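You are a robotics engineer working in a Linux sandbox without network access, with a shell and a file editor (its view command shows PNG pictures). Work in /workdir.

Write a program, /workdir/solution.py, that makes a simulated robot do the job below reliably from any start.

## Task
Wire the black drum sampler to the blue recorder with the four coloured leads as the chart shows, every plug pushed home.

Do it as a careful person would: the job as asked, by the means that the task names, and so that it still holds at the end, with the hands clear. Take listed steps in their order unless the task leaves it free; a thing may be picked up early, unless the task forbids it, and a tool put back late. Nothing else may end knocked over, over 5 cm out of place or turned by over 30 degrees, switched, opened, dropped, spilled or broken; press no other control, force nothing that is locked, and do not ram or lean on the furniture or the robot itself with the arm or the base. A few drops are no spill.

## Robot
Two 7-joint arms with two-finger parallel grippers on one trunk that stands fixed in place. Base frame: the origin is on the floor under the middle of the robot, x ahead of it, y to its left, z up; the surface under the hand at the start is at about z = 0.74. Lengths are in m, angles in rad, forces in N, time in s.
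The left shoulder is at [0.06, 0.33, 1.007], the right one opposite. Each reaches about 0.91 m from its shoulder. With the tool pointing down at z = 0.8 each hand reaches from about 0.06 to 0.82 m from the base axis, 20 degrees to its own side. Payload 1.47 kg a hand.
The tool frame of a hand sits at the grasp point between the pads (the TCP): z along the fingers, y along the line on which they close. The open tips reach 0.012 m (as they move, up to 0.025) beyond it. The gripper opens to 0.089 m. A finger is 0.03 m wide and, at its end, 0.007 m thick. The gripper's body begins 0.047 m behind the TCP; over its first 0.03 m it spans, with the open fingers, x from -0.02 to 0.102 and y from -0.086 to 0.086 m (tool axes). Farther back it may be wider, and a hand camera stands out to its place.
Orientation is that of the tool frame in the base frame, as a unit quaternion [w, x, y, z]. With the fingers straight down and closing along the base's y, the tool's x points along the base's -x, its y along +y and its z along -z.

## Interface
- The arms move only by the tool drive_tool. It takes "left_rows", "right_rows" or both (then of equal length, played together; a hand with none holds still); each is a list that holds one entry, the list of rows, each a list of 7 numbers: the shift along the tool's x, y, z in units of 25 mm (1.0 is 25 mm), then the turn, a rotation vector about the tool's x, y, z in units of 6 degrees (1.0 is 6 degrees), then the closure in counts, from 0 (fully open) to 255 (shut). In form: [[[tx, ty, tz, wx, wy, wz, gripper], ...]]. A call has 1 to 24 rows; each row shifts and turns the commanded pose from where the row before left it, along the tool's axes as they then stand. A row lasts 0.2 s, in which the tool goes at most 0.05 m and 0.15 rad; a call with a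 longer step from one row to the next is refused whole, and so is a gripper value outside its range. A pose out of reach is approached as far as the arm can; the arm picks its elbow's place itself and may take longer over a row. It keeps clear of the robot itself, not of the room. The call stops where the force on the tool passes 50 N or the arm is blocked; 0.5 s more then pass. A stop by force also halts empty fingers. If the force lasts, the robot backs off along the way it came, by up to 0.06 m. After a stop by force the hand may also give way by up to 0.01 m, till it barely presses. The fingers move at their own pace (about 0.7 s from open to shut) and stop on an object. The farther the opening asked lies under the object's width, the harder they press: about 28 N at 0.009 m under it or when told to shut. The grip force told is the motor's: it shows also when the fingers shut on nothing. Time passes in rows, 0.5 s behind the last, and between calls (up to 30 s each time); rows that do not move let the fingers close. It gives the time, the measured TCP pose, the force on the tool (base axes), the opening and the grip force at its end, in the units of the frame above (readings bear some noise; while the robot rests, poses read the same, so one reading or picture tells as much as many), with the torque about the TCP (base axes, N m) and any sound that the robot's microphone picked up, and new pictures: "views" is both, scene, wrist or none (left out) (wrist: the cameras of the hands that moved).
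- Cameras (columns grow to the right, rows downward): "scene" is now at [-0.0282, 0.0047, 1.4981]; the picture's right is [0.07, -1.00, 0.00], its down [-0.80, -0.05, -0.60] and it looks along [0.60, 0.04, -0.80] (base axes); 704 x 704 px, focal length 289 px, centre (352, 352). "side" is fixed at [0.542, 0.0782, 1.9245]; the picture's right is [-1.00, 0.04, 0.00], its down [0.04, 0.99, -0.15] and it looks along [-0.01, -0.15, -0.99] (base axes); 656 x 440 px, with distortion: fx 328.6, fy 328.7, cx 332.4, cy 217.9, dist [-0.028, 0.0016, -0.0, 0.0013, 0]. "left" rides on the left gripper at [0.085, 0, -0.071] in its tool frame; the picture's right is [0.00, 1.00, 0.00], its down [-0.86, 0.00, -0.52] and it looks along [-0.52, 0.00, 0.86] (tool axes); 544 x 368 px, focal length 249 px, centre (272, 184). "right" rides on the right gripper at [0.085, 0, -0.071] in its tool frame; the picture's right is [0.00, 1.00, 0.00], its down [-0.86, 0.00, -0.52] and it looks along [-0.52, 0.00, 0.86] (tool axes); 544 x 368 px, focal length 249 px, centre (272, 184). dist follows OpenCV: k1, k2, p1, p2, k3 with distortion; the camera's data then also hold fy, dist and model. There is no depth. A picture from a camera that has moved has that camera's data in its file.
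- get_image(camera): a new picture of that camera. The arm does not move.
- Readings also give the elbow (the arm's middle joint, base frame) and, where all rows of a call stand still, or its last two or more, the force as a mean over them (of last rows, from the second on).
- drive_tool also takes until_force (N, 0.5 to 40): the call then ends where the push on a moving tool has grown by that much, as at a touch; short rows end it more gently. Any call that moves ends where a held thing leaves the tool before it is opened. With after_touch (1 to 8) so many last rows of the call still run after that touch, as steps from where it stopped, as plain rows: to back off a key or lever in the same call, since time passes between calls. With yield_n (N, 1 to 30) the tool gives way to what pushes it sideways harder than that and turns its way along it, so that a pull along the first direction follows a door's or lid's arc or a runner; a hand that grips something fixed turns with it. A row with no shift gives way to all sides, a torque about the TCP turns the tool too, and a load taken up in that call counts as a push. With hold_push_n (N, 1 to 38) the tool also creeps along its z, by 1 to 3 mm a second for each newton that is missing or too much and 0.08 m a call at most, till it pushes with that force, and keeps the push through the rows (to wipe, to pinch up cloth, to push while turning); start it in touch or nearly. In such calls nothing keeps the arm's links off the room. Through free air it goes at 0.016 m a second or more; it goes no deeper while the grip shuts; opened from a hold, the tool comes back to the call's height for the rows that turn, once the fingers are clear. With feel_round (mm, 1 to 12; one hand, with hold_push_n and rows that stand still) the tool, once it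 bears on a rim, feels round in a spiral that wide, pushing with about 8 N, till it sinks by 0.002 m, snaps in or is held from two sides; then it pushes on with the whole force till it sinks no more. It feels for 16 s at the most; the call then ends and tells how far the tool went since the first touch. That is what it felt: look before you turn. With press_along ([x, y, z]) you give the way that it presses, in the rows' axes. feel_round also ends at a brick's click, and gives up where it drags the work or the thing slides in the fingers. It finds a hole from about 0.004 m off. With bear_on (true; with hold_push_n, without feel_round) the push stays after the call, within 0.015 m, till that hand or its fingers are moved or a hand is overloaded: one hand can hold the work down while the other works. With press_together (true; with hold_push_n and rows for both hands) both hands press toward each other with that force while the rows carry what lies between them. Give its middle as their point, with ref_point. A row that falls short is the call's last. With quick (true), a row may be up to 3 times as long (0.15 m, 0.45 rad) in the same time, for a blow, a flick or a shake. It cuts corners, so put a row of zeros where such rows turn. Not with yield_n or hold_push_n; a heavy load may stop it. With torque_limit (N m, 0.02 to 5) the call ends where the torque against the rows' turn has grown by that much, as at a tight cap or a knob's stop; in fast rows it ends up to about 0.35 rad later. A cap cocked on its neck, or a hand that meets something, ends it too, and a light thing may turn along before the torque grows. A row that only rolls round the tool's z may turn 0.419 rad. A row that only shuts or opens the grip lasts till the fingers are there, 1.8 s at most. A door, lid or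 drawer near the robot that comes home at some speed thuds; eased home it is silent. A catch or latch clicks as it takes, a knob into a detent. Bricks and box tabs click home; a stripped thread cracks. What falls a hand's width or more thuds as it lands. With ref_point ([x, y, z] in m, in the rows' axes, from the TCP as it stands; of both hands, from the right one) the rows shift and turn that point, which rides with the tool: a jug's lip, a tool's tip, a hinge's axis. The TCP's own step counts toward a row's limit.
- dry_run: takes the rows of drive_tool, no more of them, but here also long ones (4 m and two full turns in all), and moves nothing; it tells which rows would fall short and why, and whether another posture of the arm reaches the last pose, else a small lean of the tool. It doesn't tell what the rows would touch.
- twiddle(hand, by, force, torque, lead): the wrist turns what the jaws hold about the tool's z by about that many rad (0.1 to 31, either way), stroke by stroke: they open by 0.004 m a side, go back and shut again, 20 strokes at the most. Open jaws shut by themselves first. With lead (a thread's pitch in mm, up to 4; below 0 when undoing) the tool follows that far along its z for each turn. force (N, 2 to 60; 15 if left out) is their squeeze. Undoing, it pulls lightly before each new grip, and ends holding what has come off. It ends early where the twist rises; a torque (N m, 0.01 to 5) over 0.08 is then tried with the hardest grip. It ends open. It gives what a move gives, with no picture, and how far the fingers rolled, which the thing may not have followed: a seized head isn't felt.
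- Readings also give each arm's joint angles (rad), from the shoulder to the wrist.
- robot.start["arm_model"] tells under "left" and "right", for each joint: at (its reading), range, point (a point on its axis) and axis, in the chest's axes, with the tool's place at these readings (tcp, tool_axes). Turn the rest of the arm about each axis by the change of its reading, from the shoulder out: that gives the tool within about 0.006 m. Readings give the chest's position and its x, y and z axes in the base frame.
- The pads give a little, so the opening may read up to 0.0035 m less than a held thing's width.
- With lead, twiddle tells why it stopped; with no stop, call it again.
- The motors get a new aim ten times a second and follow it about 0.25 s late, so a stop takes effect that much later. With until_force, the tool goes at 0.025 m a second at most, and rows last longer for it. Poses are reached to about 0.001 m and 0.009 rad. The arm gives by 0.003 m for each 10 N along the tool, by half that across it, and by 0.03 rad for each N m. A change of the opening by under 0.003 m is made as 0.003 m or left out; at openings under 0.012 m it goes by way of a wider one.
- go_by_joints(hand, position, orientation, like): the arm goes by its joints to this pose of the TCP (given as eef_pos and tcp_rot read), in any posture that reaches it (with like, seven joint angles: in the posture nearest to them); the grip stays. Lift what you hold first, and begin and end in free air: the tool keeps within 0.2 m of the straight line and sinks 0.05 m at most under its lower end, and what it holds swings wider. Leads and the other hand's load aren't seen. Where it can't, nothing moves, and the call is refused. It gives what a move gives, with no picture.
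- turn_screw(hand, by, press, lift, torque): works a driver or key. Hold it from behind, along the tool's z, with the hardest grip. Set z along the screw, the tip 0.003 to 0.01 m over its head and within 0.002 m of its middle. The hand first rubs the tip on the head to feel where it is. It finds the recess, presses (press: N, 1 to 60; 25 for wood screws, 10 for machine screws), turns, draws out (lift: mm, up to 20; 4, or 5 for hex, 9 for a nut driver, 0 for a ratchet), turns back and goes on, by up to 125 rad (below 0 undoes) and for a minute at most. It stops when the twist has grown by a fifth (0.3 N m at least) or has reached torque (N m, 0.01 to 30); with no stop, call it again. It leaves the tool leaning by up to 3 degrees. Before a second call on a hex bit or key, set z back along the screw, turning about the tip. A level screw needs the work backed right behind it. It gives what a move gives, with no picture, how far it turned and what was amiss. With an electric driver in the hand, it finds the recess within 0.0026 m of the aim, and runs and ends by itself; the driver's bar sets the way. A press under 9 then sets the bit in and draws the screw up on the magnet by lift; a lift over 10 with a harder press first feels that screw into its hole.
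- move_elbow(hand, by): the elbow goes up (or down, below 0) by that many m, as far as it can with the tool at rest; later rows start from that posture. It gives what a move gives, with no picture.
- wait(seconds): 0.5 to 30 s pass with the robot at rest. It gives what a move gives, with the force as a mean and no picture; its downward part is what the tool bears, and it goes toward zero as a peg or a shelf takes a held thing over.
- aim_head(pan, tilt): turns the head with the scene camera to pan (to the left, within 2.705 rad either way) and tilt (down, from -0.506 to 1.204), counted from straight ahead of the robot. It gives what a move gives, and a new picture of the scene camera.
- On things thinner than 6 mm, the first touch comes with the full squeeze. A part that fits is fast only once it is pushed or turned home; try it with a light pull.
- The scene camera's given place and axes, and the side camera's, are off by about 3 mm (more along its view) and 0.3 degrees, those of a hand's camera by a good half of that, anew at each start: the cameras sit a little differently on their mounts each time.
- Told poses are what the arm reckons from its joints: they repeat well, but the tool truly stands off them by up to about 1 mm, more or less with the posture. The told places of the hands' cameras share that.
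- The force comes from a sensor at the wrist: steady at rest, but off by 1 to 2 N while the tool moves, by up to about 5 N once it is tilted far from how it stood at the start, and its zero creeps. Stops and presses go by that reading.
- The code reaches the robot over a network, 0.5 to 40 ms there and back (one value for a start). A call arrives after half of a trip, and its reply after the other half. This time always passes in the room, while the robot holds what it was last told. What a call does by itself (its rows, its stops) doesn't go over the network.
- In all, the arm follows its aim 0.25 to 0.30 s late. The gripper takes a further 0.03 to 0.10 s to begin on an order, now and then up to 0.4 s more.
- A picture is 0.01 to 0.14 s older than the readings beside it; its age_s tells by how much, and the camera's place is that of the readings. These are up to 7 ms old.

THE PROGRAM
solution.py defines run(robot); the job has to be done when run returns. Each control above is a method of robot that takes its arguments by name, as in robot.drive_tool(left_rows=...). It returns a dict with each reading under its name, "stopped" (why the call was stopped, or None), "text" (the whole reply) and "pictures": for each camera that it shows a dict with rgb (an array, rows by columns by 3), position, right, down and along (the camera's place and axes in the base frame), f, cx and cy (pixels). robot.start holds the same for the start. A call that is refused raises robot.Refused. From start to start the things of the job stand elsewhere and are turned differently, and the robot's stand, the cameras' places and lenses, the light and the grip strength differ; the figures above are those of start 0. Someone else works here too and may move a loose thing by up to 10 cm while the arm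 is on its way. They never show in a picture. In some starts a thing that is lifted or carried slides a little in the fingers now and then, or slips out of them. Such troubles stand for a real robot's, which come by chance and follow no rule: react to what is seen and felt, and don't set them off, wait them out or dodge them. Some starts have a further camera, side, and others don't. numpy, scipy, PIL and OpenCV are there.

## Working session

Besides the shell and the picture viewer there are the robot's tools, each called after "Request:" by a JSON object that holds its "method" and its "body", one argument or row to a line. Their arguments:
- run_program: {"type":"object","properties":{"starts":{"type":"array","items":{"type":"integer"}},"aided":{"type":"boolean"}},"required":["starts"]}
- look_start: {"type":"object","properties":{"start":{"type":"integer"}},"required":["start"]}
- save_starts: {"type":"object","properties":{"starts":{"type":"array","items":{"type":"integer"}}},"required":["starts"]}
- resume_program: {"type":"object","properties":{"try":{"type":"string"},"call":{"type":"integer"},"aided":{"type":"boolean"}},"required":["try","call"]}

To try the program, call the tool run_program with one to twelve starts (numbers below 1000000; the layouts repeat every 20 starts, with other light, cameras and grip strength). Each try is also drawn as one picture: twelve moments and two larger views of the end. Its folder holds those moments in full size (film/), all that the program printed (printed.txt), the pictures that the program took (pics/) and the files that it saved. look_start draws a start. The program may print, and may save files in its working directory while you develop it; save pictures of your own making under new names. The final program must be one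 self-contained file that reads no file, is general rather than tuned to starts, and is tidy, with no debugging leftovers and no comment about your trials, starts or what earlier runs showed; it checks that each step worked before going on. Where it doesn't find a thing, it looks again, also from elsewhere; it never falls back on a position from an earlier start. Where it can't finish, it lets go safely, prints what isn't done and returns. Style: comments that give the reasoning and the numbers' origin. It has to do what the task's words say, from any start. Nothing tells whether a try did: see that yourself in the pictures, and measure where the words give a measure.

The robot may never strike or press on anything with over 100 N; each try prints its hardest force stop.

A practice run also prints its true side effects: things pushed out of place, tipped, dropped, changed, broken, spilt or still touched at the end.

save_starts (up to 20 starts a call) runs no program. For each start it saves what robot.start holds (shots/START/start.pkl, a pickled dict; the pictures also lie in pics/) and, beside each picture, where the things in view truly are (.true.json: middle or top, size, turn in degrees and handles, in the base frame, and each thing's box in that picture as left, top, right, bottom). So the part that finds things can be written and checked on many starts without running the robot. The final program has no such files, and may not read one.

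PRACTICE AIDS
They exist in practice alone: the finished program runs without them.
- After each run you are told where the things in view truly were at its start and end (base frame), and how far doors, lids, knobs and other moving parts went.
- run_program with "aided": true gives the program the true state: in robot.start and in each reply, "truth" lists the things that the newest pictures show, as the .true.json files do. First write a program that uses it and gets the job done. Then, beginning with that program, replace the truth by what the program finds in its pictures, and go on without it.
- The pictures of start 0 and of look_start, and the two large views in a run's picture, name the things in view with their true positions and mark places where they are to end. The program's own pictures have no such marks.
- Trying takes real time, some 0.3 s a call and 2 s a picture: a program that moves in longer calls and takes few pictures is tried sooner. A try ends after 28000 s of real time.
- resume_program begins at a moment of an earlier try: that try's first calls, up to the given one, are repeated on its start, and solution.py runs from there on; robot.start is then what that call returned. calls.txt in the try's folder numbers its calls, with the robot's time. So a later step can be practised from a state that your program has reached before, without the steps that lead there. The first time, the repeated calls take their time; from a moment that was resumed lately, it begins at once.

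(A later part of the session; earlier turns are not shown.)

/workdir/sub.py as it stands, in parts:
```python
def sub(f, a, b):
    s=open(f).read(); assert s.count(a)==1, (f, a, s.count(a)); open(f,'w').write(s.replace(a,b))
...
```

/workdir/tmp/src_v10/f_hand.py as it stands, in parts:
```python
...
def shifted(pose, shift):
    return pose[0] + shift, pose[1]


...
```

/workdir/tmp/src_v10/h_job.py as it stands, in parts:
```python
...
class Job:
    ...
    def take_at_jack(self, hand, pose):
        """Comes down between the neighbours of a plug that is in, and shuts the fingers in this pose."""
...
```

```bash
cd /workdir && cat src/h_job.py | sed -n 350,700p
```

```text
        def done(push):
            # The depth is good to 4 mm, and the first 17 mm of a jack take under 8 N.  At 6 mm past
            # home the fingers have slid along the barrel and are about to meet the panel.
            return (push > 12 and depth() < 0.012) or depth() > PIN_LENGTH + 0.006

        hand.feel((READY + 0.012) * way, 5, 0.002)
        self.press(hand, way, done, unloaded)
        if not hand.snapped and depth() < 0.012:
            log("  FEEL ROUND", round(depth() * 1000, 1))
            hand.drive([[0, 0, 0, 0, 0, 0, hand.closure]] * 4, hold_push_n=10, feel_round=4,
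                       press_along=(hand.pose[1].T @ way).tolist())
            log("  sunk to", round(depth() * 1000, 1))
            # A pin that has found the hole runs through the easy part at once.  If the hand has gone
            # less far, the plug has only turned in the fingers, and a hard push would lever it out.
            if depth() > 0.016:
                self.press(hand, way, done, unloaded)
        log("  pushed", hand.snapped, round(depth() * 1000, 1))
        if not hand.snapped and (depth() < 0.016 or not self.held_in_jack(hand, way)):
            # A pin that holds the hand back with more than the easy part's 8 N is in after all.
            hand.drive(hand.rows([ready], 0.005, 0.06), until_force=20)
            log("  back to", round(depth() * 1000, 1), bool(hand.stopped))
            if depth() < 0.004:
                self.bumps += 1
                raise Trouble("the pin did not find the jack")
        self.bumps = 0

    def held_in_jack(self, hand, way):
        """A pin that is in resists a nudge to the side."""
        start = hand.pose
        hand.feel(0.005 * np.cross(Z, way), 4, 0.001)
        held = bool(hand.stopped)
        log("  NUDGE", held, (hand.pose[0] - start[0]) * 1000, hand.force)
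        hand.move(start)
        return held

    def withdraw(self, hand):
        """Leaves a plug in its jack: opens less than the jacks' pitch allows, and backs away."""
        hand.open_to(0.024)
        hand.move(shifted(hand.pose, -0.035 * hand.pose[1][:, 2]), step=0.02)

    def put_in(self, plan):
        bench, hand, colour = self.bench, plan.grip.hand, plan.plug.colour
        point, pose = self.look_closely(plan)
        self.failed.append(plan)
        # The arm's reckoning is good to 1 mm; a cord under a finger makes 4 mm.
        felt = self.pinch(plan.grip, pose, 0.0025)
        log("  gap", hand.gap)
        if not hand.holds_barrel():
            raise Trouble("the fingers did not shut on the barrel alone")
        self.tries, self.failed, self.missed = 0, [], []
        hold = Hold(plan.grip.pitch, hand.pose, np.array([*point[:2], PLUG_Z + felt]))
        jack, yaw = bench.jack(hand, colour, plan.box)
        trail = [hand.pose]
        try:
            for pose in bench.carry_path(hand, hand.pose, hold, colour, plan.box, plan.roll):
                if not hand.carry(pose):
                    raise Trouble("the lead is caught, or its way out of reach")
                trail.append(pose)
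                if not hand.holds_barrel():
                    raise Trouble("the plug has slipped")
            hand.settle(trail[-1])
            self.aim(hand, hold, colour, jack, yaw)
            ready = hand.pose
            self.push_in(hand, hold, jack, yaw)
        except Trouble:
            if hand.empty():
                self.last_seen[colour] = hand.pose[0]
            self.put_back(hand, trail)
            raise
        bench.home.add((colour, plan.box))
        # The cord draws the other plug back with it, about as far as the panels.
        self.last_seen[colour] = np.array([min(point[0], bench.middle[0]), point[1], PLUG_Z])
        self.seated[colour, plan.box] = hand, shifted(ready, (READY + PIN_LENGTH) * heading(yaw))
        if not hand.snapped:
            self.unsnapped[colour, plan.box] = 0
        self.withdraw(hand)
        if (colour, plan.box) in self.unsnapped:
            self.press_home(colour, plan.box, 0.008)

    # -- making sure

    def take_at_jack(self, hand, pose):
        """Comes down between the neighbours of a plug that is in, and shuts the fingers in this pose."""
        above, hand.snapped = shifted(pose, -0.04 * pose[1][:, 2]), False
        self.travel(hand, above)
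        hand.open_to(0.024)
        hand.settle(above)
        hand.move(pose, until_force=5)
        hand.open_to(0.0)

    def pull(self, hand, way, far):
        """Draws a plug that is held by its barrel so far out of its jack."""
        start = hand.pose[0]
        self.press(hand, -way, lambda _: (start - hand.pose[0]) @ way > far, hand.force)
        log("  PULLED", (start - hand.pose[0]) @ way, hand.force, hand.gap)

    def press_home(self, colour, box, out):
        """Presses a plug that stands out by about so much.  The fingers shut on its relief and bear on
        the barrel's shoulder, so nothing rests on their friction."""
        bench, (hand, home) = self.bench, self.seated[colour, box]
        way = heading(bench.jack(hand, colour, box)[1])
        behind = GRIP_AT - RELIEF_END + FINGER_HALF
        pose = shifted(home, -(behind + out + 0.003) * way)
        self.take_at_jack(hand, pose)
        for _ in range(2):
            if hand.holds_barrel():
                hand.open_to(0.024)
                hand.move(shifted(hand.pose, -0.012 * way), step=0.005)
                hand.open_to(0.0)
        log("  PRESS HOME", colour, box, out, "gap", hand.gap)
        if hand.empty():
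            bench.home.remove((colour, box))
            self.unsnapped.pop((colour, box), None)
            self.last_seen[colour] = pose[0]
            raise Trouble("the plug has come out of its jack")

        def short():
            return (home[0] - hand.pose[0]) @ way - behind

        # The fingers' place at home is known to 5 mm; farther on they would be riding up the barrel.
        unloaded = hand.force
        hand.feel((short() + 0.006) * way, 5, 0.002)
        self.press(hand, way, lambda _: short() < -0.006, unloaded)
        log("  pressed", short())
        stuck = not hand.snapped and (abs(short()) > 0.006 or (colour, box) in self.unsnapped)
        if hand.snapped:
            self.unsnapped.pop((colour, box), None)
        elif (colour, box) in self.unsnapped and self.unsnapped[colour, box] < CHECKS - 1:
            # The barrel may be pinching another lead's cord against the panel.  Drawn back by a cord's
            # thickness, it lets the cord go, and can be pressed home once that lead is in.
            self.unsnapped[colour, box] += 1
            hand.open_to(0.024)
            hand.move(shifted(home, -max(short(), 0.002) * way), step=0.005, until_force=SNAG)
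            hand.open_to(0.0)
            self.pull(hand, way, 2 * CORD_R)
        self.withdraw(hand)
        if stuck:
            raise Trouble("the plug would not go home")

    def lay_out(self, colour):
        """The last resort for a loose plug that can't be got at: unplugs its mate, lifts the whole lead
        clear of the other cords, and lays it on the open table in a U, both pins forward."""
        bench = self.bench
        box = next(box for box in BOXES if (colour, box) in bench.home)
        hand, home = self.seated[colour, box]
        self.take_at_jack(hand, home)
        self.pull(hand, heading(bench.jack(hand, colour, box)[1]), PIN_LENGTH + READY)
        if hand.gap < 2 * BARREL_R - 0.002 and not hand.empty():
            raise Trouble("the plug would not come out of its jack")
        bench.home.remove((colour, box))
        self.unsnapped.pop((colour, box), None)
        # From the panels' middle: ahead, to the hand's side, up; and the pitch.  The lead hangs 0.5 from the
        # fingers; so high up, the arm reaches only with the tool leaning.  On the way down, the hand
        # goes along the U by as much as it sinks.
        aside = hand.side * (home[0][1] - bench.middle[1])
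        way = ((-0.1, aside, 0.1, 0.14), (-0.1, aside, 0.5, 0.9), (0.1, 0.3, 0.5, 0.9),
               (-0.1, 0.3, 0.24, 0.5), (-0.1, 0.39, 0.16, 0.3), (0.06, 0.39, 0.02, 0.14))
        for ahead, aside, up, pitch in way:
            if not hand.carry((bench.middle + (ahead, hand.side * aside, up), tool_rotation(0, pitch))):
                log("  LAY OUT stopped", hand.pose[0], hand.force)
                break
        hand.feel((TABLE_Z + TIP_Z - hand.pose[0][2]) * Z, 3, 0.005)
        bench.loose = [plug for plug in bench.loose if plug.colour != colour]
        self.last_seen[colour] = hand.pose[0]
        self.let_go(hand)

    def doubtful(self, hand, box):
        """The plugs of a box that aren't seen to be home, with how far they seem to stand out."""
        bench = self.bench
        unsure = {colour: 0.004 for colour in COLOURS if (colour, box) in bench.home}
        colours = list(unsure)
        for height, turn in ((0.93, 0.0), (0.95, 0.4)):
            if not unsure or not self.look_down(hand, bench.panels[hand][box].middle, height, turn):
                continue
            view, out = hand.look(), {}
            for colour in colours:
                jack, yaw = bench.jack(hand, colour, box)
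                way = heading(yaw)
                seen = measure_plug(view, jack - BARREL_END * way, way, np.cross(Z, way), colour)
                if seen is not None:
                    # Of the two edges that are measured, the one that looks worse.
                    out[colour] = abs(seen[1]) / 2 - seen[0]
            # The camera's error, up to 3 mm, is the same for all plugs in the picture.
            bias = np.clip(np.quantile(list(out.values()) or [0], 0.34, method="lower"), -0.003, 0.003)
            log("inspect", box, {c[0]: round(float(v) * 1000, 1) for c, v in out.items()})
            # Nearly all plugs that are home agree to 1.2 mm in this; one that seems deeper is not seen aright.
            unsure.update({colour: abs(out[colour] - bias) for colour in unsure if colour in out})
            unsure = {colour: far for colour, far in unsure.items() if far > 0.0012 or (colour, box) in self.unsnapped}
        return unsure

    # -- the order of things

    def next_plugs(self, colour):
        """The lead's loose plugs, the one to be handled first in front; and the box for it.

        The inner plug goes first, to the nearer box.  The other one then stays out on the open
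        table, away from the cords that hang before the boxes.  But a plug that its cord could pull
        over the table's edge doesn't wait, and one that lies under another, or among hanging cords, does.
        """
        bench = self.bench
        plugs, boxes = self.find(colour), bench.open_boxes(colour)
        side = np.sign(np.mean([p.middle[1] for p in plugs]) - bench.middle[1])
        plugs.sort(key=lambda p: (bench.pinned(p), min(bench.edge_room(p.at(-0.08)), 0.0),
                                  bench.among_cords(colour, p.middle), side * p.middle[1]), reverse=self.tries % 6 >= 3)
        return plugs, boxes[0] if side > 0 else boxes[-1]

    def untried(self, plan):
        return not any(type(plan) is type(other) and np.linalg.norm(plan.point - other.point) < 0.012
                       for other in self.failed)

    def choose(self, plugs, box):
        """The best plan that hasn't failed already and is in reach; or None."""
        bench = self.bench
        kinds = [[(bench.insertions, CLEAR), (bench.draws, CLEAR)], [(bench.draws, 1)]]
        # Hauling is for when a second look has shown nothing better.
        if self.setbacks[plugs[0].colour] >= 1:
            kinds += [[(bench.hauls, CLEAR)], [(bench.hauls, 1)], [(bench.insertions, 1)]]
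        # What still looks like clutter after four tries may be only glare.
        if self.tries % 5 == 4:
            kinds[0].insert(1, (bench.insertions, 1))
        # A plug that isn't seen can only be moved by its cord.
        if not plugs[0].score:
            kinds = [[(bench.hoists, CLEAR), (bench.hauls, CLEAR), (bench.hoists, 1), (bench.hauls, 1)]]
        ways = [(plug, plans, clutter) for kind in kinds for plug in plugs for plans, clutter in kind]
        for plug, plans, clutter in ways:
            for plan in itertools.islice(filter(self.untried, plans(plug, box, clutter)), 20):
                if self.can_go(plan.grip.hand, shifted(plan.path[0], HOVER * Z), *plan.path):
                    log(plug.colour, box, type(plan).__name__, plans.__name__[:2], clutter, plan.grip.hand.name, "at", plug.middle[:2] - bench.middle[:2], round(plug.yaw, 2), "skew", round(plan.grip.skew, 2), "pitch", plan.grip.pitch, "along %.3f" % ((plan.point - plug.at(0)) @ heading(plug.yaw)), getattr(plan, "roll", ""))
                    return plan
                log("  dry run fails")
        return None

    def work_on(self, colour):
        """One step with a lead: puts a plug in, or draws it to where that can be done."""
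        plugs, box = self.next_plugs(colour)
        plan = self.choose(plugs, box)
        self.tries += plan is not None
        if isinstance(plan, Insertion):
            self.put_in(plan)
            plan.grip.hand.go_to_rest()
        elif plan:
            self.setbacks[colour] += 0.4
            self.draw_out(plan)
        elif self.setbacks[colour] >= self.patience[colour] and self.bench.anchor(colour) is not None:
            self.patience[colour] += MOST_SETBACKS / 4
            self.lay_out(colour)
        else:
            # Fingers or a box may have hidden its cord: another look, each time from another side.
            plug = plugs[0]
            self.bench.loose = [p for p in self.bench.loose if p is not plug]
            self.last_seen[colour], self.failed = plug.middle, []
            turn = 0.6 * (int(self.setbacks[colour]) % 3)
            self.search(self.bench.nearer_first(plug.middle)[0], plug.at(-0.04), 0.95, turn)
            raise Trouble("no way was found to take the plug")

    def next_lead(self):
        """A half-done lead first, lest its plug be buried; then from the front and the inside, so that
        no lead is drawn through another."""
        bench = self.bench

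        def rank(colour):
            places = [plug.middle for plug in bench.known(colour)] or [self.last_seen.get(colour, (np.inf, 0))]
            return (self.setbacks[colour] // (MOST_SETBACKS / 3), len(bench.open_boxes(colour)),
                    np.mean([place[0] + abs(place[1] - bench.middle[1]) for place in places]))

        unfinished = [c for c in COLOURS if bench.open_boxes(c) and self.setbacks[c] < MOST_SETBACKS]
        return min(unfinished, key=rank, default=None)

    def recover(self):
        for hand in self.hands:
            if not hand.resting:
                self.let_go(hand)
                hand.go_to_rest()

    def wire(self):
        while colour := self.next_lead():
            try:
                self.work_on(colour)
                if not self.bench.open_boxes(colour):
                    self.find_anew()
            except Moved:
                log("  moved")
                self.setbacks[colour] += 0.3
            except (Trouble, self.robot.Refused) as trouble:
                print(f"{colour} lead: {trouble}; trying again")
                log("TROUBLE", colour, trouble)
                self.setbacks[colour] += 1
                self.recover()

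    def make_sure(self):
        """A tug on a cord may have drawn a plug out again, so those that aren't seen to be home get
        pressed.  Returns the plugs for which that failed."""
        failed = []
        for hand, box in zip(self.hands, BOXES):
            for colour, out in self.doubtful(hand, box).items():
                try:
                    self.press_home(colour, box, out)
                except Trouble as trouble:
                    print(f"{colour} plug at the {box}: {trouble}")
                    log("TROUBLE", colour, box, trouble)
                    failed.append((colour, box))
                    self.recover()
        return failed

    def run(self):
        bench, unsure = self.bench, []
        try:
            self.survey()
            for hand, x in itertools.product(self.hands, (-0.07, 0.13)):
                self.search(hand, bench.middle + (x, hand.side * 0.33, 0))
            self.last_seen = {plug.colour: plug.middle for plug in bench.loose}
            log("known", [len(bench.known(c)) for c in COLOURS])
            for _ in range(CHECKS):
                self.wire()
                unsure = self.make_sure()
                if not unsure:
                    break
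        except (Trouble, self.robot.Refused) as trouble:
            print(trouble)
            self.recover()
        for hand in self.hands:
            hand.go_to_rest()
        for colour, box in itertools.product(COLOURS, BOXES):
            if (colour, box) not in bench.home:
                print(f"Not done: the {colour} lead is not in the {box}.")
            elif (colour, box) in unsure:
                print(f"Not sure: the {colour} plug may not be home in the {box}.")


def run(robot):
    Job(robot).run()
```

```bash
cd /workdir && cat src/a_head.py src/f_hand.py
```

```text
"""Wires the drum sampler to the recorder with four leads, as the chart on the table shows.

The head camera finds the recorder; the hand cameras then measure the jacks and read the chart.
Each plug is found on the table, gripped by its barrel, measured in the fingers and pushed into its
jack until it snaps home.  A plug that can't be gripped where it lies is first drawn into the open.
At the end all eight are checked from above, and any in doubt is pressed again.

Lengths are in m, angles in rad, forces in N.  A pose is a pair (position, rotation matrix).
"""
import itertools
from collections import namedtuple

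import cv2
import numpy as np
from scipy import ndimage
from scipy.optimize import least_squares
from scipy.spatial import ConvexHull
from scipy.spatial.transform import Rotation

# ---------------------------------------------------------------------------------------------
# Sizes of the things.  The table's height is the task's; the rest was measured in the hand
# cameras' pictures and by touch.
TABLE_Z = 0.74
JACK_Z = TABLE_Z + 0.045        # the jacks' axes
JACK_PITCH = 0.040
RING_R, HOLE_R = 0.0085, 0.004  # the bright ring round a jack, and the dark disc in it
BOX_WIDTH, BOX_DEPTH, BOX_TOP = 0.170, 0.092, TABLE_Z + 0.082
BOX_SPACING = 0.21              # middle to middle; only used to aim the first look
CHART_WIDTH, CHART_HEIGHT = 0.42, 0.265
CHART_LEAN = 0.45               # backward, from upright
BAR_LENGTH = 0.203              # the chart's coloured bars
# From the middle between the two panels: the table's edges, and the window sill that overhangs its back.
FRONT_EDGE, LEFT_EDGE = 0.25, 0.47
SILL_EDGE, SILL_TOP = 0.30, TABLE_Z + 0.14

# A plug, along its axis from the tail where the cord leaves it: black strain relief, coloured
# barrel, metal pin.
RELIEF_END, BARREL_END, PLUG_LENGTH = 0.013, 0.047, 0.076
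PIN_LENGTH = PLUG_LENGTH - BARREL_END
BARREL_MIDDLE = (RELIEF_END + BARREL_END) / 2
BARREL_R, PIN_R, CORD_R = 0.007, 0.0032, 0.002
CORD_LENGTH = 0.42              # from tail to tail
PLUG_Z = TABLE_Z + BARREL_R     # axis of a plug that lies on the table

TIP_Z = 0.0247                  # the nearly shut fingertips beyond the TCP, felt on the table
FINGER_HALF = 0.016             # half a finger's width, and a millimetre
SAFE_Z = BOX_TOP + 0.085        # with the TCP here, the whole gripper passes over the boxes at any lean used

BOXES = ("sampler", "recorder")
COLOURS = ("red", "yellow", "green", "white")
X, Y, Z = np.eye(3)


def heading(yaw):
    """The level unit vector at this angle from the base's x."""
    return np.array([np.cos(yaw), np.sin(yaw), 0.0])


def bearing(vector):
    return np.arctan2(vector[1], vector[0])


def wrap(angle):
    return (angle + np.pi) % (2 * np.pi) - np.pi


def ramp(value, low, high):
    """0 at low and beyond, 1 at high and beyond, a straight line between."""
    return np.clip((value - low) / (high - low), 0.0, 1.0)


# ---------------------------------------------------------------------------------------------
# A hand

SNAG = 8   # ends a careful move; the force reads up to 2 N off in motion, and more as the tool leans


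class Trouble(Exception):
    """A step did not go as planned.  The hand lets go, and the plug is looked for anew."""


class Moved(Exception):
    """From close by, things don't lie as the plan took them to."""


def tool_rotation(yaw, pitch=0.0, roll=0.0):
    """Fingers down, the camera behind them as seen along yaw; pitch leans their tips forward."""
    return Rotation.from_euler("ZXY", [yaw, roll, -pitch]).as_matrix() @ np.diag([-1.0, 1.0, -1.0])


def steps_between(start, end, shift, turn):
    """Evenly spaced poses (position, rotation) after start, up to end, no farther apart than given."""
    change = Rotation.from_matrix(start[1].T @ end[1]).as_rotvec()
    count = int(max(np.linalg.norm(end[0] - start[0]) / shift, np.linalg.norm(change) / turn)) + 1
    return [(start[0] + (end[0] - start[0]) * part, start[1] @ Rotation.from_rotvec(change * part).as_matrix())
            for part in np.arange(1, count + 1) / count]


def steps_along(path, shift, turn):
    return [pose for start, end in zip(path, path[1:]) for pose in steps_between(start, end, shift, turn)]


def shifted(pose, shift):
    return pose[0] + shift, pose[1]


def clearance(path, gap, solids):
    """The least room between the gripper and the solids on a path of poses."""
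    shape = gripper_points(gap)
    points = np.concatenate([position + shape @ rotation.T
                             for position, rotation in path[:1] + steps_along(path, 0.015, 0.15)])
    return min((solid.distance(points) for solid in solids), default=np.inf)


class Hand:
    """One arm with its gripper and camera, and its newest readings."""

    def __init__(self, robot, name):
        self.robot, self.name = robot, name
        self.side = 1 if name == "left" else -1
        self.shoulder = np.array([0.06, self.side * 0.33, 1.007])
        self.rest = np.array([0.42, self.side * 0.58, 1.05]), tool_rotation(self.side * 0.7)
        self.resting = False
        self.closure = 0
        self.snapped = False   # set by the sound of a plug that goes home, whenever it comes
        self.note(robot.start)

    def note(self, reply):
        w, x, y, z = reply[self.name + "_tcp_rot"]
        self.pose = np.array(reply[self.name + "_eef_pos"]), Rotation.from_quat([x, y, z, w]).as_matrix()
        self.gap = reply[self.name + "_finger_gap"]
        self.force = np.array(reply[self.name + "_ft_force"])
        self.stopped = reply["stopped"]
        self.snapped |= "snap" in reply["text"]

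    def rows(self, path, shift, turn):
        poses = [self.pose] + steps_along([self.pose] + path, shift, turn)
        return [[*(a[1].T @ (b[0] - a[0]) / 0.025).tolist(),
                 *(Rotation.from_matrix(a[1].T @ b[1]).as_rotvec(degrees=True) / 6).tolist(), self.closure]
                for a, b in zip(poses, poses[1:])]

    def drive(self, rows, **options):
        """Plays rows till they end or are stopped."""
        self.resting = False
        for first in range(0, len(rows), 24):
            self.note(self.robot.drive_tool(**{self.name + "_rows": [rows[first:first + 24]]}, views="none", **options))
            if self.stopped:
                break

    def move(self, *path, step=0.04, **options):
        """Goes through free air along the poses; anything that stops the hand is trouble."""
        self.drive(self.rows(list(path), step, 3 * step if step > 0.02 else 0.06), **options)
        if self.stopped or np.linalg.norm(self.pose[0] - path[-1][0]) > 0.015:
            raise Trouble(f"the {self.name} hand did not get where it should: {self.stopped or 'out of reach'}")

    def carry(self, pose):
        """Goes to a pose with a plug in the fingers; tells whether it got there.

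        A mere jerk may stop the hand.  So a stop counts only if its force lasts, or if it comes three times.
        """
        unloaded = self.force
        for _ in range(3):
            self.drive(self.rows([pose], 0.04, 0.12), until_force=SNAG)
            log("  JERK", self.force) if self.stopped else None
            if not self.stopped or np.linalg.norm(self.force - unloaded) > SNAG / 2:
                break
        return not self.stopped and np.linalg.norm(self.pose[0] - pose[0]) < 0.015

    def settle(self, pose):
        """Takes out what is left between the reading and a pose that the hand has just gone to."""
        for _ in range(3):
            turn = Rotation.from_matrix(self.pose[1].T @ pose[1]).magnitude()
            if np.linalg.norm(self.pose[0] - pose[0]) > 0.0006 or turn > 0.008:
                self.move(pose)

    def feel(self, shift, force, step):
        """Goes straight on till the push has grown by this force."""
        self.drive(self.rows([shifted(self.pose, shift)], step, 1.0), until_force=force)

    def open_to(self, gap):
        closure = int(round(255 * (1 - gap / 0.089)))
        if closure != self.closure:
            self.closure = closure
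            self.drive([[0, 0, 0, 0, 0, 0, closure]])

    def empty(self):
        """Even a cord keeps shut fingers 3 mm apart."""
        return self.gap < 0.0015

    def holds_barrel(self):
        """The pads give less than 1 mm on a barrel; a cord beside it adds 4 mm, and the relief is 6 mm thinner."""
        return abs(self.gap - 2 * BARREL_R) < 0.002

    def may_reach(self, pose):
        """A quick guess from the arm's model: the wrist's axis lies 0.247 behind the TCP and 0.076
        aside of the fingers' line, and the straight arm ends 0.648 from the shoulder."""
        away = pose[0] - self.shoulder
        along = away @ pose[1][:, 2]
        wrist = np.hypot(along - 0.247, np.sqrt(away @ away - along ** 2) - 0.076)
        # The last joint's limit leaves little turn toward the other arm, and much away from it.
        outward = self.side * wrap(np.arctan2(-pose[1][0, 1], pose[1][1, 1]) - bearing(away))
        return 0.2 < wrist < 0.635 and -0.6 < outward < 2.9

    def reaches(self, path):
        try:
            reply = self.robot.dry_run(**{self.name + "_rows": [self.rows(path, 1.0, 1.6)]})
        except self.robot.Refused:
            return False
        return "every row is in reach" in reply["text"]

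    def look(self):
        return View(self.robot.get_image(camera=self.name)["pictures"][self.name])

    def fingers(self):
        return finger_solids(*self.pose, self.gap)

    def go_to_rest(self):
        """Up, back and out to its own side, in a posture (elbow out) that is far from all joints' limits."""
        if self.resting:
            return
        x, y, z = self.pose[0]
        raised = np.array([x, y, max(z, SAFE_Z)]), self.pose[1]
        # A move by joints may stray by 0.2, so it only begins high up and well in front of the chart.
        self.drive(self.rows([raised, (np.array([min(x, 0.45), y, self.rest[0][2]]), self.pose[1])], 0.04, 0.12))
        x, y, z, w = Rotation.from_matrix(self.rest[1]).as_quat().tolist()
        try:
            self.note(self.robot.go_by_joints(hand=self.name, position=self.rest[0].tolist(), orientation=[w, x, y, z],
                                              like=[-1.98, 0.98, 2.02, 1.88, -0.87, 1.74, -2.34]))
        except self.robot.Refused:
            self.drive(self.rows([self.rest], 0.04, 0.12))
        self.resting = True
```

```bash
cd /workdir && sed -n 404,428p runs/064_start227/log.txt | cut -c1-220; echo; sed -n 351,373p runs/064_start230/log.txt | cut -c1-220; echo;  sed -n 395,420p runs/064_start230/log.txt | cut -c1-220; echo; grep -n "inspect\|PRESS HOME" runs/064_start*/log.txt | cut -c1-200; cat tmp/e28.py
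```

```text
 986.7 #699       push 4.1 [ 0.   1.6 -1.5] [542.3 -55.4 803.6]
 987.5 #700   pressed -0.001899851266880477
 996.9 #707   PRESS HOME yellow recorder 0.002 gap 0.004
 998.1 #708       push 0.6 [ 0.  -0.8 -0.2] [ 529.4 -145.5  806.3]
 999.1 #709       push 4.7 [ 0.  -1.7  1.2] [ 530.1 -145.1  806.3]
1000.1 #710       push 9.2 [ 0.  -1.2  1.4] [ 531.1 -145.2  806.8]
1001.1 #711       push 13.3 [ 0.  -0.9  2.1] [ 531.9 -145.4  806.7]
1002.1 #712       push 17.3 [ 0.  -2.2  3.8] [ 532.8 -145.   806.6]
1003.1 #713       push 20.2 [ 0.  -1.5  3. ] [ 533.4 -145.1  807. ]
1004.1 #714       push 23.5 [ 0.  -2.5  2.6] [ 534.7 -144.9  807.6]
1005.1 #715       push 26.2 [ 0.  -1.7  1.9] [ 535.6 -144.9  807.7]
1006.1 #716       push 30.4 [ 0.  -1.6  2.5] [ 536.6 -144.9  808.3]
1007.1 #717       push 36.0 [ 0.  -2.6  3. ] [ 537.  -144.8  808.4]
1008.1 #718       push 39.9 [ 0.  -2.5  4.1] [ 537.2 -145.   808.4]
1009.1 #719       push 41.7 [ 0.  -1.8  2.9] [ 537.4 -145.1  808.7]
1010.1 #720       push 41.7 [ 0.  -1.4  2.9] [ 537.5 -145.3  808.8]
1011.1 #721       push 42.1 [ 0.  -1.9  3.3] [ 537.6 -145.3  808.9]
1012.3 #722       push 37.8 [-0.   2.6 -3. ] [ 537.4 -145.7  809.5]
1013.5 #723       push 15.1 [ 0.  -0.9  2.7] [ 551.  -151.7  818.3]
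1014.7 #724       push 8.8 [ 0.  -0.3  1.4] [ 550.  -151.4  817.4]
1015.7 #725       push 5.4 [-0.   0.5  0.8] [ 548.4 -151.7  817.9]
1016.5 #726   pressed -0.01269355617635728
1019.4 #728 TROUBLE yellow recorder the plug would not go home
1036.8 #737   PRESS HOME yellow sampler 0.002 gap 0.0068
1038.0 #738       push -0.1 [-0.  -0.2 -0.1] [537.4  25.8 803.9]

 954.9 #630   PRESS HOME white sampler 0.002 gap 0.004
 956.1 #631       push -0.4 [-0.   0.2 -0.8] [631.1 139.3 807.5]
 957.0 #632       push 4.8 [ 0.  -2.5  2. ] [631.3 139.6 807.2]
 958.0 #633       push 7.6 [ 0.  -2.6  1.7] [631.8 139.4 807.4]
 958.9 #634       push 11.6 [ 0.  -3.8  2.6] [633.  139.9 807.9]
 959.9 #635       push 14.5 [ 0.  -4.   1.8] [633.7 139.7 808. ]
 960.8 #636       push 17.0 [ 0.  -3.4  2. ] [634.9 139.8 808.4]
 961.7 #637       push 16.0 [-0.   0.9  2.4] [636.9 139.5 810.3]
 962.7 #638       push 18.2 [ 0.  -2.   4.8] [639.8 140.4 811.8]
 963.6 #639       push 21.3 [ 0.  -2.8  4. ] [639.9 140.5 811.9]
 964.6 #640       push 25.5 [ 0.  -3.2  2.7] [640.1 140.5 812.1]
 965.5 #641       push 30.4 [ 0.  -4.2  3.7] [640.3 140.5 812.2]
 966.5 #642       push 35.2 [ 0.  -5.4  2.7] [640.3 140.5 812.6]
 967.4 #643       push 38.7 [ 0.  -5.3  3.2] [640.4 140.5 812.7]
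 968.4 #644       push 40.2 [ 0.  -2.8  2.2] [640.6 140.2 812.9]
 969.3 #645       push 44.7 [ 0.  -3.8  2. ] [641.2 140.  813.3]
 970.5 #646       push 35.3 [-0.   2.6 -1. ] [640.9 139.8 813.1]
 971.6 #647       push 27.7 [-0.   5.7 -2.4] [640.3 139.6 813.1]
 972.8 #648       push 6.9 [-0.   0.9  0.7] [655.4 128.1 818.3]
 973.7 #649       push 4.5 [-0.   0.9  0.3] [653.5 130.  818.3]
 974.4 #650   pressed -0.016993730513047495
 977.2 #652 TROUBLE white sampler the plug would not go home
 996.4 #661   PRESS HOME yellow recorder 0.002 gap 0.0068

1027.7 #690   PRESS HOME yellow sampler 0.002 gap 0.0035
1029.0 #691       push 2.4 [ 0.  -0.8 -0.1] [628.4 214.2 803.4]
1029.9 #692       push 5.5 [ 0.  -1.  -0.1] [628.8 214.1 803.4]
1030.9 #693       push 9.4 [ 0.  -2.1  0.4] [629.4 214.4 803.3]
1031.8 #694       push 12.9 [ 0.  -2.9  1.2] [630.2 214.7 803.5]
1032.8 #695       push 14.7 [ 0. -3.  1.] [630.7 214.6 803.6]
1033.7 #696       push 18.7 [ 0.  -4.1  2.2] [631.3 214.7 803.7]
1034.6 #697       push 20.9 [ 0.  -3.7  1.8] [631.9 214.5 803.9]
1035.6 #698       push 24.8 [ 0.  -4.9  2.4] [632.7 214.5 804.1]
1036.5 #699       push 26.1 [ 0.  -3.1  1.3] [633.6 214.1 804.5]
1037.5 #700       push 28.5 [ 0.  -3.2  1.7] [634.3 214.3 804.6]
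1038.4 #701       push 30.2 [ 0.  -2.7  1.4] [635.3 213.8 805.1]
1039.4 #702       push 32.5 [ 0.  -3.6  1.9] [636.7 213.3 806. ]
1040.3 #703       push 36.6 [ 0.  -5.3  3. ] [637.4 213.9 807. ]
1041.3 #704       push 38.1 [ 0.  -3.3  2.1] [637.6 213.8 807. ]
1042.2 #705       push 43.0 [ 0.  -4.9  3.5] [637.8 213.7 807.1]
1043.4 #706       push 18.1 [ 0.  -3.7  2. ] [652.8 202.1 809. ]
1044.5 #707       push 13.2 [-0.   0.8 -0.6] [652.2 201.2 811.2]
1045.7 #708       push 9.3 [-0.   2.  -1.4] [650.2 200.7 811.5]
1046.6 #709       push 7.4 [-0.   2.  -0.8] [649.4 200.6 811.3]
1047.5 #710       push 5.8 [-0.   2.  -1.3] [648.4 200.4 811.7]
1048.5 #711       push 4.7 [-0.   1.7 -0.7] [647.6 200.5 811.6]
1049.2 #712       push 4.3 [-0.   1.2 -0.6] [647.1 200.6 811.7]
1050.0 #713   pressed -0.013191252093017948
1052.7 #715 TROUBLE yellow sampler the plug would not go home
1063.2 #719 END

runs/064_start220/log.txt:274: 894.2 #570 inspect sampler {'r': -0.3, 'y': 1.1, 'g': 0.9, 'w': 0.2}
runs/064_start220/log.txt:275: 903.8 #576 inspect recorder {'r': 0.4, 'y': 0.6, 'g': 0.1, 'w': 0.6}
runs/064_start220/log.txt:276: 920.9 #585   PRESS HOME green recorder 0.002 gap 0.0074
runs/064_start220/log.txt:302: 955.6 #616   PRESS HOME green sampler 0.002 gap 0.0074
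runs/064_start220/log.txt:320: 983.1 #640   PRESS HOME red recorder 0.002 gap 0.0066
runs/064_start220/log.txt:343:1014.8 #667   PRESS HOME red sampler 0.002 gap 0.007
runs/064_start220/log.txt:363:1050.9 #695   PRESS HOME white recorder 0.002 gap 0.007
runs/064_start220/log.txt:383:1080.4 #722   PRESS HOME white sampler 0.002 gap 0.007
runs/064_start220/log.txt:404:1110.4 #748   PRESS HOME yellow recorder 0.002 gap 0.007
runs/064_start220/log.txt:424:1140.8 #775   PRESS HOME yellow sampler 0.002 gap 0.0066
runs/064_start222/log.txt:256: 843.4 #553 inspect sampler {'r': -1.8, 'y': -0.6, 'g': -1.3, 'w': -1.5}
runs/064_start222/log.txt:257: 853.1 #559 inspect recorder {'r': 1.1, 'y': 1.3, 'g': 1.1, 'w': 1.1}
runs/064_start222/log.txt:258: 870.0 #568   PRESS HOME green recorder 0.002 gap 0.0076
runs/064_start222/log.txt:284: 904.6 #600   PRESS HOME green sampler 0.002 gap 0.0076
runs/064_start222/log.txt:311: 941.0 #634   PRESS HOME red recorder 0.002 gap 0.0076
runs/064_start222/log.txt:335: 973.2 #663   PRESS HOME red sampler 0.002 gap 0.0076
runs/064_start222/log.txt:370:1022.2 #707   PRESS HOME white recorder 0.002 gap 0.0072
runs/064_start222/log.txt:390:1049.9 #732   PRESS HOME white sampler 0.002 gap 0.0072
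runs/064_start222/log.txt:411:1079.9 #760   PRESS HOME yellow recorder 0.002 gap 0.0072
runs/064_start222/log.txt:434:1111.7 #790   PRESS HOME yellow sampler 0.002 gap 0.0072
runs/064_start227/log.txt:246: 746.6 #493 inspect sampler {'r': 1.1, 'y': 1.1, 'g': 1.1, 'w': -0.3}
runs/064_start227/log.txt:247: 748.6 #496 inspect sampler {'r': 0.3, 'y': 0.3, 'g': -1.3, 'w': 0.1}
runs/064_start227/log.txt:248: 758.0 #502 inspect recorder {'r': -2.1, 'y': -1.8, 'g': -1.3, 'w': -1.8}
runs/064_start227/log.txt:249: 773.8 #511   PRESS HOME green recorder 0.002 gap 0.008
runs/064_start227/log.txt:285: 818.9 #551   PRESS HOME green sampler 0.002 gap 0.008
runs/064_start227/log.txt:306: 850.3 #579   PRESS HOME red recorder 0.002 gap 0.0076
runs/064_start227/log.txt:343: 897.0 #621   PRESS HOME red sampler 0.002 gap 0.008
runs/064_start227/log.txt:368: 939.4 #656   PRESS HOME white recorder 0.002 gap 0.0072
runs/064_start227/log.txt:386: 967.6 #681   PRESS HOME white sampler 0.002 gap 0.0068
runs/064_start227/log.txt:406: 996.9 #707   PRESS HOME yellow recorder 0.002 gap 0.004
runs/064_start227/log.txt:427:1036.8 #737   PRESS HOME yellow sampler 0.002 gap 0.0068
runs/064_start230/log.txt:251: 778.9 #480 inspect sampler {'r': 0.9, 'y': 0.7, 'g': 0.7, 'w': 0.7}
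runs/064_start230/log.txt:252: 788.2 #486 inspect recorder {'r': -1.5, 'y': -0.4, 'g': -0.5, 'w': -0.5}
runs/064_start230/log.txt:253: 802.9 #494   PRESS HOME green recorder 0.002 gap 0.0073
runs/064_start230/log.txt:274: 833.3 #522   PRESS HOME green sampler 0.002 gap 0.0073
runs/064_start230/log.txt:291: 859.7 #546   PRESS HOME red recorder 0.002 gap 0.0077
runs/064_start230/log.txt:311: 889.4 #573   PRESS HOME red sampler 0.002 gap 0.0073
runs/064_start230/log.txt:329: 923.9 #601   PRESS HOME white recorder 0.002 gap 0.0033
runs/064_start230/log.txt:351: 954.9 #630   PRESS HOME white sampler 0.002 gap 0.004
runs/064_start230/log.txt:373: 996.4 #661   PRESS HOME yellow recorder 0.002 gap 0.0068
runs/064_start230/log.txt:395:1027.7 #690   PRESS HOME yellow sampler 0.002 gap 0.0035


_make_sure = Job.make_sure
def _all(self):
    failed = _make_sure(self)
    for (colour, box) in sorted(self.bench.home):
        try:
            self.press_home(colour, box, 0.002)
        except Trouble as t:
            log("TROUBLE", colour, box, t); print(colour, box, t); self.recover()
    return failed
Job.make_sure = _all
```

```bash
cd /workdir && for s in 227 230; do echo "== $s"; grep -nE "Insertion|LEVEL|PRESS HOME|pressed" runs/064_start$s/log.txt | cut -c1-200; done; sed -n 1,140p src/g_plan.py
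```

```text
== 227
3:  52.0 #41 green sampler Insertion in 0.045 left at [-0.015  0.235] -0.37 skew 0 pitch 0 along 0.024 0.0
38: 155.1 #111 green recorder Insertion in 0.045 left at [0.073 0.271] -0.16 skew 0 pitch 0 along 0.024 -0.5
70: 271.1 #189 red sampler Insertion in 0.045 left at [-0.078  0.208] 1.29 skew 0 pitch 0 along 0.024 0.0
100: 331.9 #236 red recorder Insertion in 0.045 left at [-0.147  0.192] 1.33 skew 0 pitch 0 along 0.024 -0.5
138: 417.6 #297 yellow recorder Insertion in 0.045 right at [-0.003 -0.229] 0.09 skew 0 pitch 0.28 along 0.024 0.0
167: 518.2 #357 yellow sampler Insertion in 0.045 right at [-0.099 -0.26 ] -0.72 skew 0 pitch 0 along 0.024 0.0
175: 560.3 #375   LEVEL -6.9
194: 595.0 #404 white recorder Insertion in 0.045 right at [ 0.138 -0.314] -0.19 skew 0 pitch 0 along 0.024 0.0
221: 668.8 #450 white sampler Insertion in 0.045 right at [-0.008 -0.337] -0.55 skew 0 pitch 0 along 0.024 0.0
249: 773.8 #511   PRESS HOME green recorder 0.002 gap 0.008
284: 809.7 #545   pressed 0.0006947699277549957
285: 818.9 #551   PRESS HOME green sampler 0.002 gap 0.008
305: 840.1 #571   pressed 0.0022958802870700623
306: 850.3 #579   PRESS HOME red recorder 0.002 gap 0.0076
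342: 886.8 #614   pressed 0.0002908732688584534
343: 897.0 #621   PRESS HOME red sampler 0.002 gap 0.008
367: 922.4 #645   pressed 0.0016962956228252155
368: 939.4 #656   PRESS HOME white recorder 0.002 gap 0.0072
385: 957.4 #673   pressed -0.00120108198481007
386: 967.6 #681   PRESS HOME white sampler 0.002 gap 0.0068
405: 987.5 #700   pressed -0.001899851266880477
406: 996.9 #707   PRESS HOME yellow recorder 0.002 gap 0.004
425:1016.5 #726   pressed -0.01269355617635728
427:1036.8 #737   PRESS HOME yellow sampler 0.002 gap 0.0068
447:1057.9 #757   pressed -0.001000331627717059
== 230
3:  52.0 #39 yellow recorder Insertion in 0.045 right at [-0.092 -0.246] 0.4 skew 0 pitch 0 along 0.024 0.25
30: 114.7 #82 yellow sampler Insertion in 0.045 right at [-0.066 -0.29 ] -0.65 skew 0 pitch 0.28 along 0.024 0.5
38: 205.7 #118 yellow sampler Insertion in 0.045 right at [-0.069 -0.29 ] -0.9 skew 0 pitch 0.28 along 0.024 0.5
67: 296.4 #175 green sampler Insertion in 0.045 left at [0.065 0.267] -0.02 skew 0 pitch 0 along 0.024 0.0
90: 360.6 #216 green recorder Insertion in 0.045 left at [0.035 0.317] 0.36 skew 0 pitch 0 along 0.024 -0.25
112: 446.2 #263 red sampler Insertion in 0.045 left at [-0.028  0.446] -0.48 skew 0.4 pitch 0 along 0.024 0.0
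136: 512.1 #306 red recorder Insertion in 0.045 left at [-0.097  0.336] 1.07 skew 0 pitch 0 along 0.024 -0.25
199: 628.0 #390 white recorder Insertion in 0.045 right at [ 0.124 -0.279] 0.62 skew -0.2 pitch 0.28 along 0.024 0.0
226: 699.6 #435 white sampler Insertion in 0.045 right at [ 0.089 -0.299] -0.28 skew 0 pitch 0.14 along 0.024 0.25
253: 802.9 #494   PRESS HOME green recorder 0.002 gap 0.0073
273: 822.9 #514   pressed -0.0011019668241103696
274: 833.3 #522   PRESS HOME green sampler 0.002 gap 0.0073
290: 849.4 #538   pressed -0.0022999199554789365
291: 859.7 #546   PRESS HOME red recorder 0.002 gap 0.0077
310: 878.9 #565   pressed -0.0007019691423463537
311: 889.4 #573   PRESS HOME red sampler 0.002 gap 0.0073
328: 906.4 #590   pressed -0.0020015945817281854
329: 923.9 #601   PRESS HOME white recorder 0.002 gap 0.0033
350: 944.6 #622   pressed -0.002799826783089647
351: 954.9 #630   PRESS HOME white sampler 0.002 gap 0.004
371: 974.4 #650   pressed -0.016993730513047495
373: 996.4 #661   PRESS HOME yellow recorder 0.002 gap 0.0068
394:1017.3 #682   pressed -0.003000074209686527
395:1027.7 #690   PRESS HOME yellow sampler 0.002 gap 0.0035
418:1050.0 #713   pressed -0.013191252093017948
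# ---------------------------------------------------------------------------------------------
# What is known of the table, and the plans that follow from it

GRIP_AT = 0.024          # from the tail; leaves 0.008 between the fingers and the panel at home
PIN_AT = 0.067           # a grip on the pin stays 0.004 off the barrel
CARRY_Z = JACK_Z + 0.032  # a carried plug and the fingertips pass 0.018 over the plugs that are in
READY = 0.010            # between pin and panel when the plug is measured
HOVER = 0.085            # over a grip, for the last look: the fingertips are level with the boxes' tops
LOOK_GAP = 0.034
CLEAR = 0.045            # a cord across the fingers' strips covers 0.11 of them; bare table up to 0.04
DRAW_LIFT = 0.012        # while drawing a plug, the fingertips pass over other cords

# A plan takes hold at a point of a plug or its cord, which runs along yaw there; its path begins with that grip.
Insertion = namedtuple("Insertion", "plug grip point yaw path box roll")
Draw = namedtuple("Draw", "plug grip point yaw path end")
# Where a loose plug may be drawn by; behind is the length of cord between the fingers and the plug.
Handle = namedtuple("Handle", "behind radius point yaw")


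class Grip:
    """How a hand takes a barrel, pin or cord from the table: turned by skew from its line, and pitched."""

    def __init__(self, hand, radius, skew, pitch):
        self.hand, self.radius, self.skew, self.pitch = hand, radius, skew, pitch
        # 6 mm or more to spare on each side, and room for the slant along the finger's 0.03.
        self.gap = max(2 * radius + 0.012, 0.02) + 0.03 * abs(np.tan(skew))

    def pose(self, point, yaw):
        """The fingertips round this point, their lowest corner on the table."""
        rotation = tool_rotation(yaw + self.skew, self.pitch)
        tips = np.array([*point[:2], TABLE_Z + 0.014 * abs(np.sin(self.pitch))])
        return tips - TIP_Z * rotation[:, 2], rotation


class Hold:
    """How a plug sits in the fingers: the tool's pitch against it, and its grip point in the tool's frame."""

    def __init__(self, pitch, pose, point):
        self.pitch = pitch
        self.point = pose[1].T @ (point - pose[0]) * (1, 0, 1)

    def tool(self, point, yaw, roll):
        """The tool's pose that puts the plug's grip point there, the plug level along yaw."""
        rotation = tool_rotation(yaw, self.pitch, roll)
        return point - rotation @ self.point, rotation

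    def plug(self, pose):
        """The plug's tail and its axis with the tool in this pose."""
        forward = pose[1] @ (-np.cos(self.pitch), 0, np.sin(self.pitch))
        return pose[0] + pose[1] @ self.point - GRIP_AT * forward, forward


class Bench:
    """The boxes, the chart's wiring and the plugs, as last seen."""

    def __init__(self, hands):
        self.hands = hands
        self.middle = None    # between the two panels
        self.panels = {}      # by hand and box: each hand goes by what its own camera saw
        self.wiring = None
        self.solids = []      # boxes and chart
        self.sill = None
        self.loose = []       # plugs on the table
        self.home = set()     # (colour, box) of the plugs that are in

    def jack(self, hand, colour, box):
        """Where this lead's jack is on a box, and the box's yaw."""
        panel = self.panels[hand][box]
        return np.array([*panel.jack(self.wiring[colour][box])[:2], JACK_Z]), panel.yaw

    def open_boxes(self, colour):
        return [box for box in BOXES if (colour, box) not in self.home]

    def anchor(self, colour):
        """The tail of this lead's plug that is in; None if none is."""
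        boxes = [box for box in BOXES if (colour, box) in self.home]
        return self.jack(self.hands[0], colour, boxes[0])[0] - BARREL_END * X if boxes else None

    def hanger(self, colour):
        """About where a lead is held: by its plug that is in, or else by its loop round the cords before the boxes."""
        anchor = self.anchor(colour)
        return self.middle + (-0.1, 0.1, 0) if anchor is None else anchor

    def plugged(self, cord):
        """The plugs that are in, with this much of their cords, which stand out stiffly at first."""
        return [block(*self.jack(self.hands[0], colour, box), (-BARREL_END - cord, 0), (-0.008, 0.008), (-0.008, 0.008))
                for colour, box in self.home]

    def other_plugs(self, plug):
        return [p.solid() for p in self.loose if p is not plug] + self.plugged(0.025)

    def pinned(self, plug):
        """Whether another plug's tail lies across this one.  It would be carried along, and hang from the jack."""
        tails = [other.at(along) for other in self.loose if other is not plug
                 for along in np.arange(-0.04, RELIEF_END, 0.005)]
        return bool(tails) and plug.solid().distance(np.array(tails)) < CORD_R

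    def known(self, colour):
        """The clearest loose plugs of a lead, as many as it should have."""
        plugs = sorted((p for p in self.loose if p.colour == colour), key=lambda p: -p.score)
        return plugs[:len(self.open_boxes(colour))]

    def update(self, hand):
        """Takes a picture and brings the loose plugs up to date with it; returns its map."""
        view = hand.look()
        table = TableMap(view, view.on_level(view.centre, PLUG_Z), 0.64, 0.64,
                         self.solids + self.plugged(0.005) + hand.fingers())
        seen = [plug for plug in table.plugs() if self.open_boxes(plug.colour)]
        self.loose = seen + [plug for plug in self.loose if self.open_boxes(plug.colour) and not table.shows(plug)
                             and all(np.linalg.norm(plug.middle - new.middle) > 0.02 for new in seen)]
        return table

    def route(self, start, end):
        """From one pose to another, over the boxes and in front of the chart."""
        over = [shifted(p, max(SAFE_Z - p[0][2], 0) * Z) for p in (start, end)]
        if clearance(over, LOOK_GAP, self.solids) < 0.02:
            over[1:1] = [shifted(p, min(self.middle[0] - 0.05 - p[0][0], 0) * X) for p in over]
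        return over + [end]

    def fits(self, grip, path, others, room, plug_room=0.0):
        """Whether the hand can go there with so much room to boxes, chart and sill, and miss the other plugs."""
        return (all(grip.hand.may_reach(pose) for pose in path)
                and clearance(path, grip.gap, [*self.solids, self.sill]) > room
                and clearance(path[:1], grip.gap, others) > plug_room)

    def among_cords(self, colour, point):
        """Whether other leads hang about this place: they spread 0.05 beyond the outermost jacks."""
        return abs(point[1] - self.middle[1]) < 0.215 and any(other != colour for other, _ in self.home)

    def clutter(self, grip, colour, table, point, yaw, spare=0.0):
        """How much of other leads lies, or hangs, where the fingers come down, or so far to either side."""
        heights = np.arange(0, JACK_Z - PLUG_Z, 0.009) if self.among_cords(colour, point) else [0]
        points = [point + aside * heading(yaw + np.pi / 2) + height * Z
                  for aside in {-spare, 0, spare} for height in heights]
        return table.clutter(colour, np.array(points), yaw + grip.skew, grip.radius + 0.001, grip.gap / 2 + 0.008)

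    def edge_room(self, point):
        """How far a point lies inside the table."""
        return min(point[0] - self.middle[0] + FRONT_EDGE, self.middle[1] + LEFT_EDGE - point[1])
```

```bash
cd /workdir && python3 - <<'E'
from sub import sub
import inspect, sub as s
print(inspect.getsource(s))
E
cat exp.sh brief.sh
```

```text
def sub(f, a, b):
    s=open(f).read(); assert s.count(a)==1, (f, a, s.count(a)); open(f,'w').write(s.replace(a,b))
def between(f, a, b, new):
    s=open(f).read(); assert s.count(a)==1, (f,a,s.count(a)); i=s.index(a); j=s.index(b,i) if b else len(s); open(f,'w').write(s[:i]+new+s[j:])

#!/bin/bash
# exp.sh file: solution = src + dev hooks + experiment's run()
cd /workdir; cat src/*.py dev.py $1 > solution.py; python3 -c "import ast;ast.parse(open('/workdir/solution.py').read())"
#!/bin/bash
grep -E "Insertion|Draw|drawn|draw gap|TROUBLE|moved|felt table at [2-9]|felt table at [0-9][0-9]|STOP|dry run|FEEL|pushed F|gap 0.01[0-25-9]|known|END|reseat|RESEAT|$2" runs/$1/log.txt | sed -e 's/np.float64//; s/array//g; s/Insertion/Ins/; s/TROUBLE \([a-z]*\) /TROUBLE /; s/ 0.045//; s/skew 0 pitch 0 //' | cut -c1-150
```

```bash
cd /workdir && python3 - <<'E'
from sub import sub
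sub('src/h_job.py', """        pose = shifted(home, -(behind + out + 0.003) * way)
        self.take_at_jack(hand, pose)
""", """        # A little lower than for the barrel, or the front corners of leaning fingers pass over the relief.
        pose = shifted(home, -(behind + out + 0.003) * way - 0.004 * Z)
        self.take_at_jack(hand, pose)
""")
E
./exp.sh tmp/e28.py
```

```text
(no output)
```

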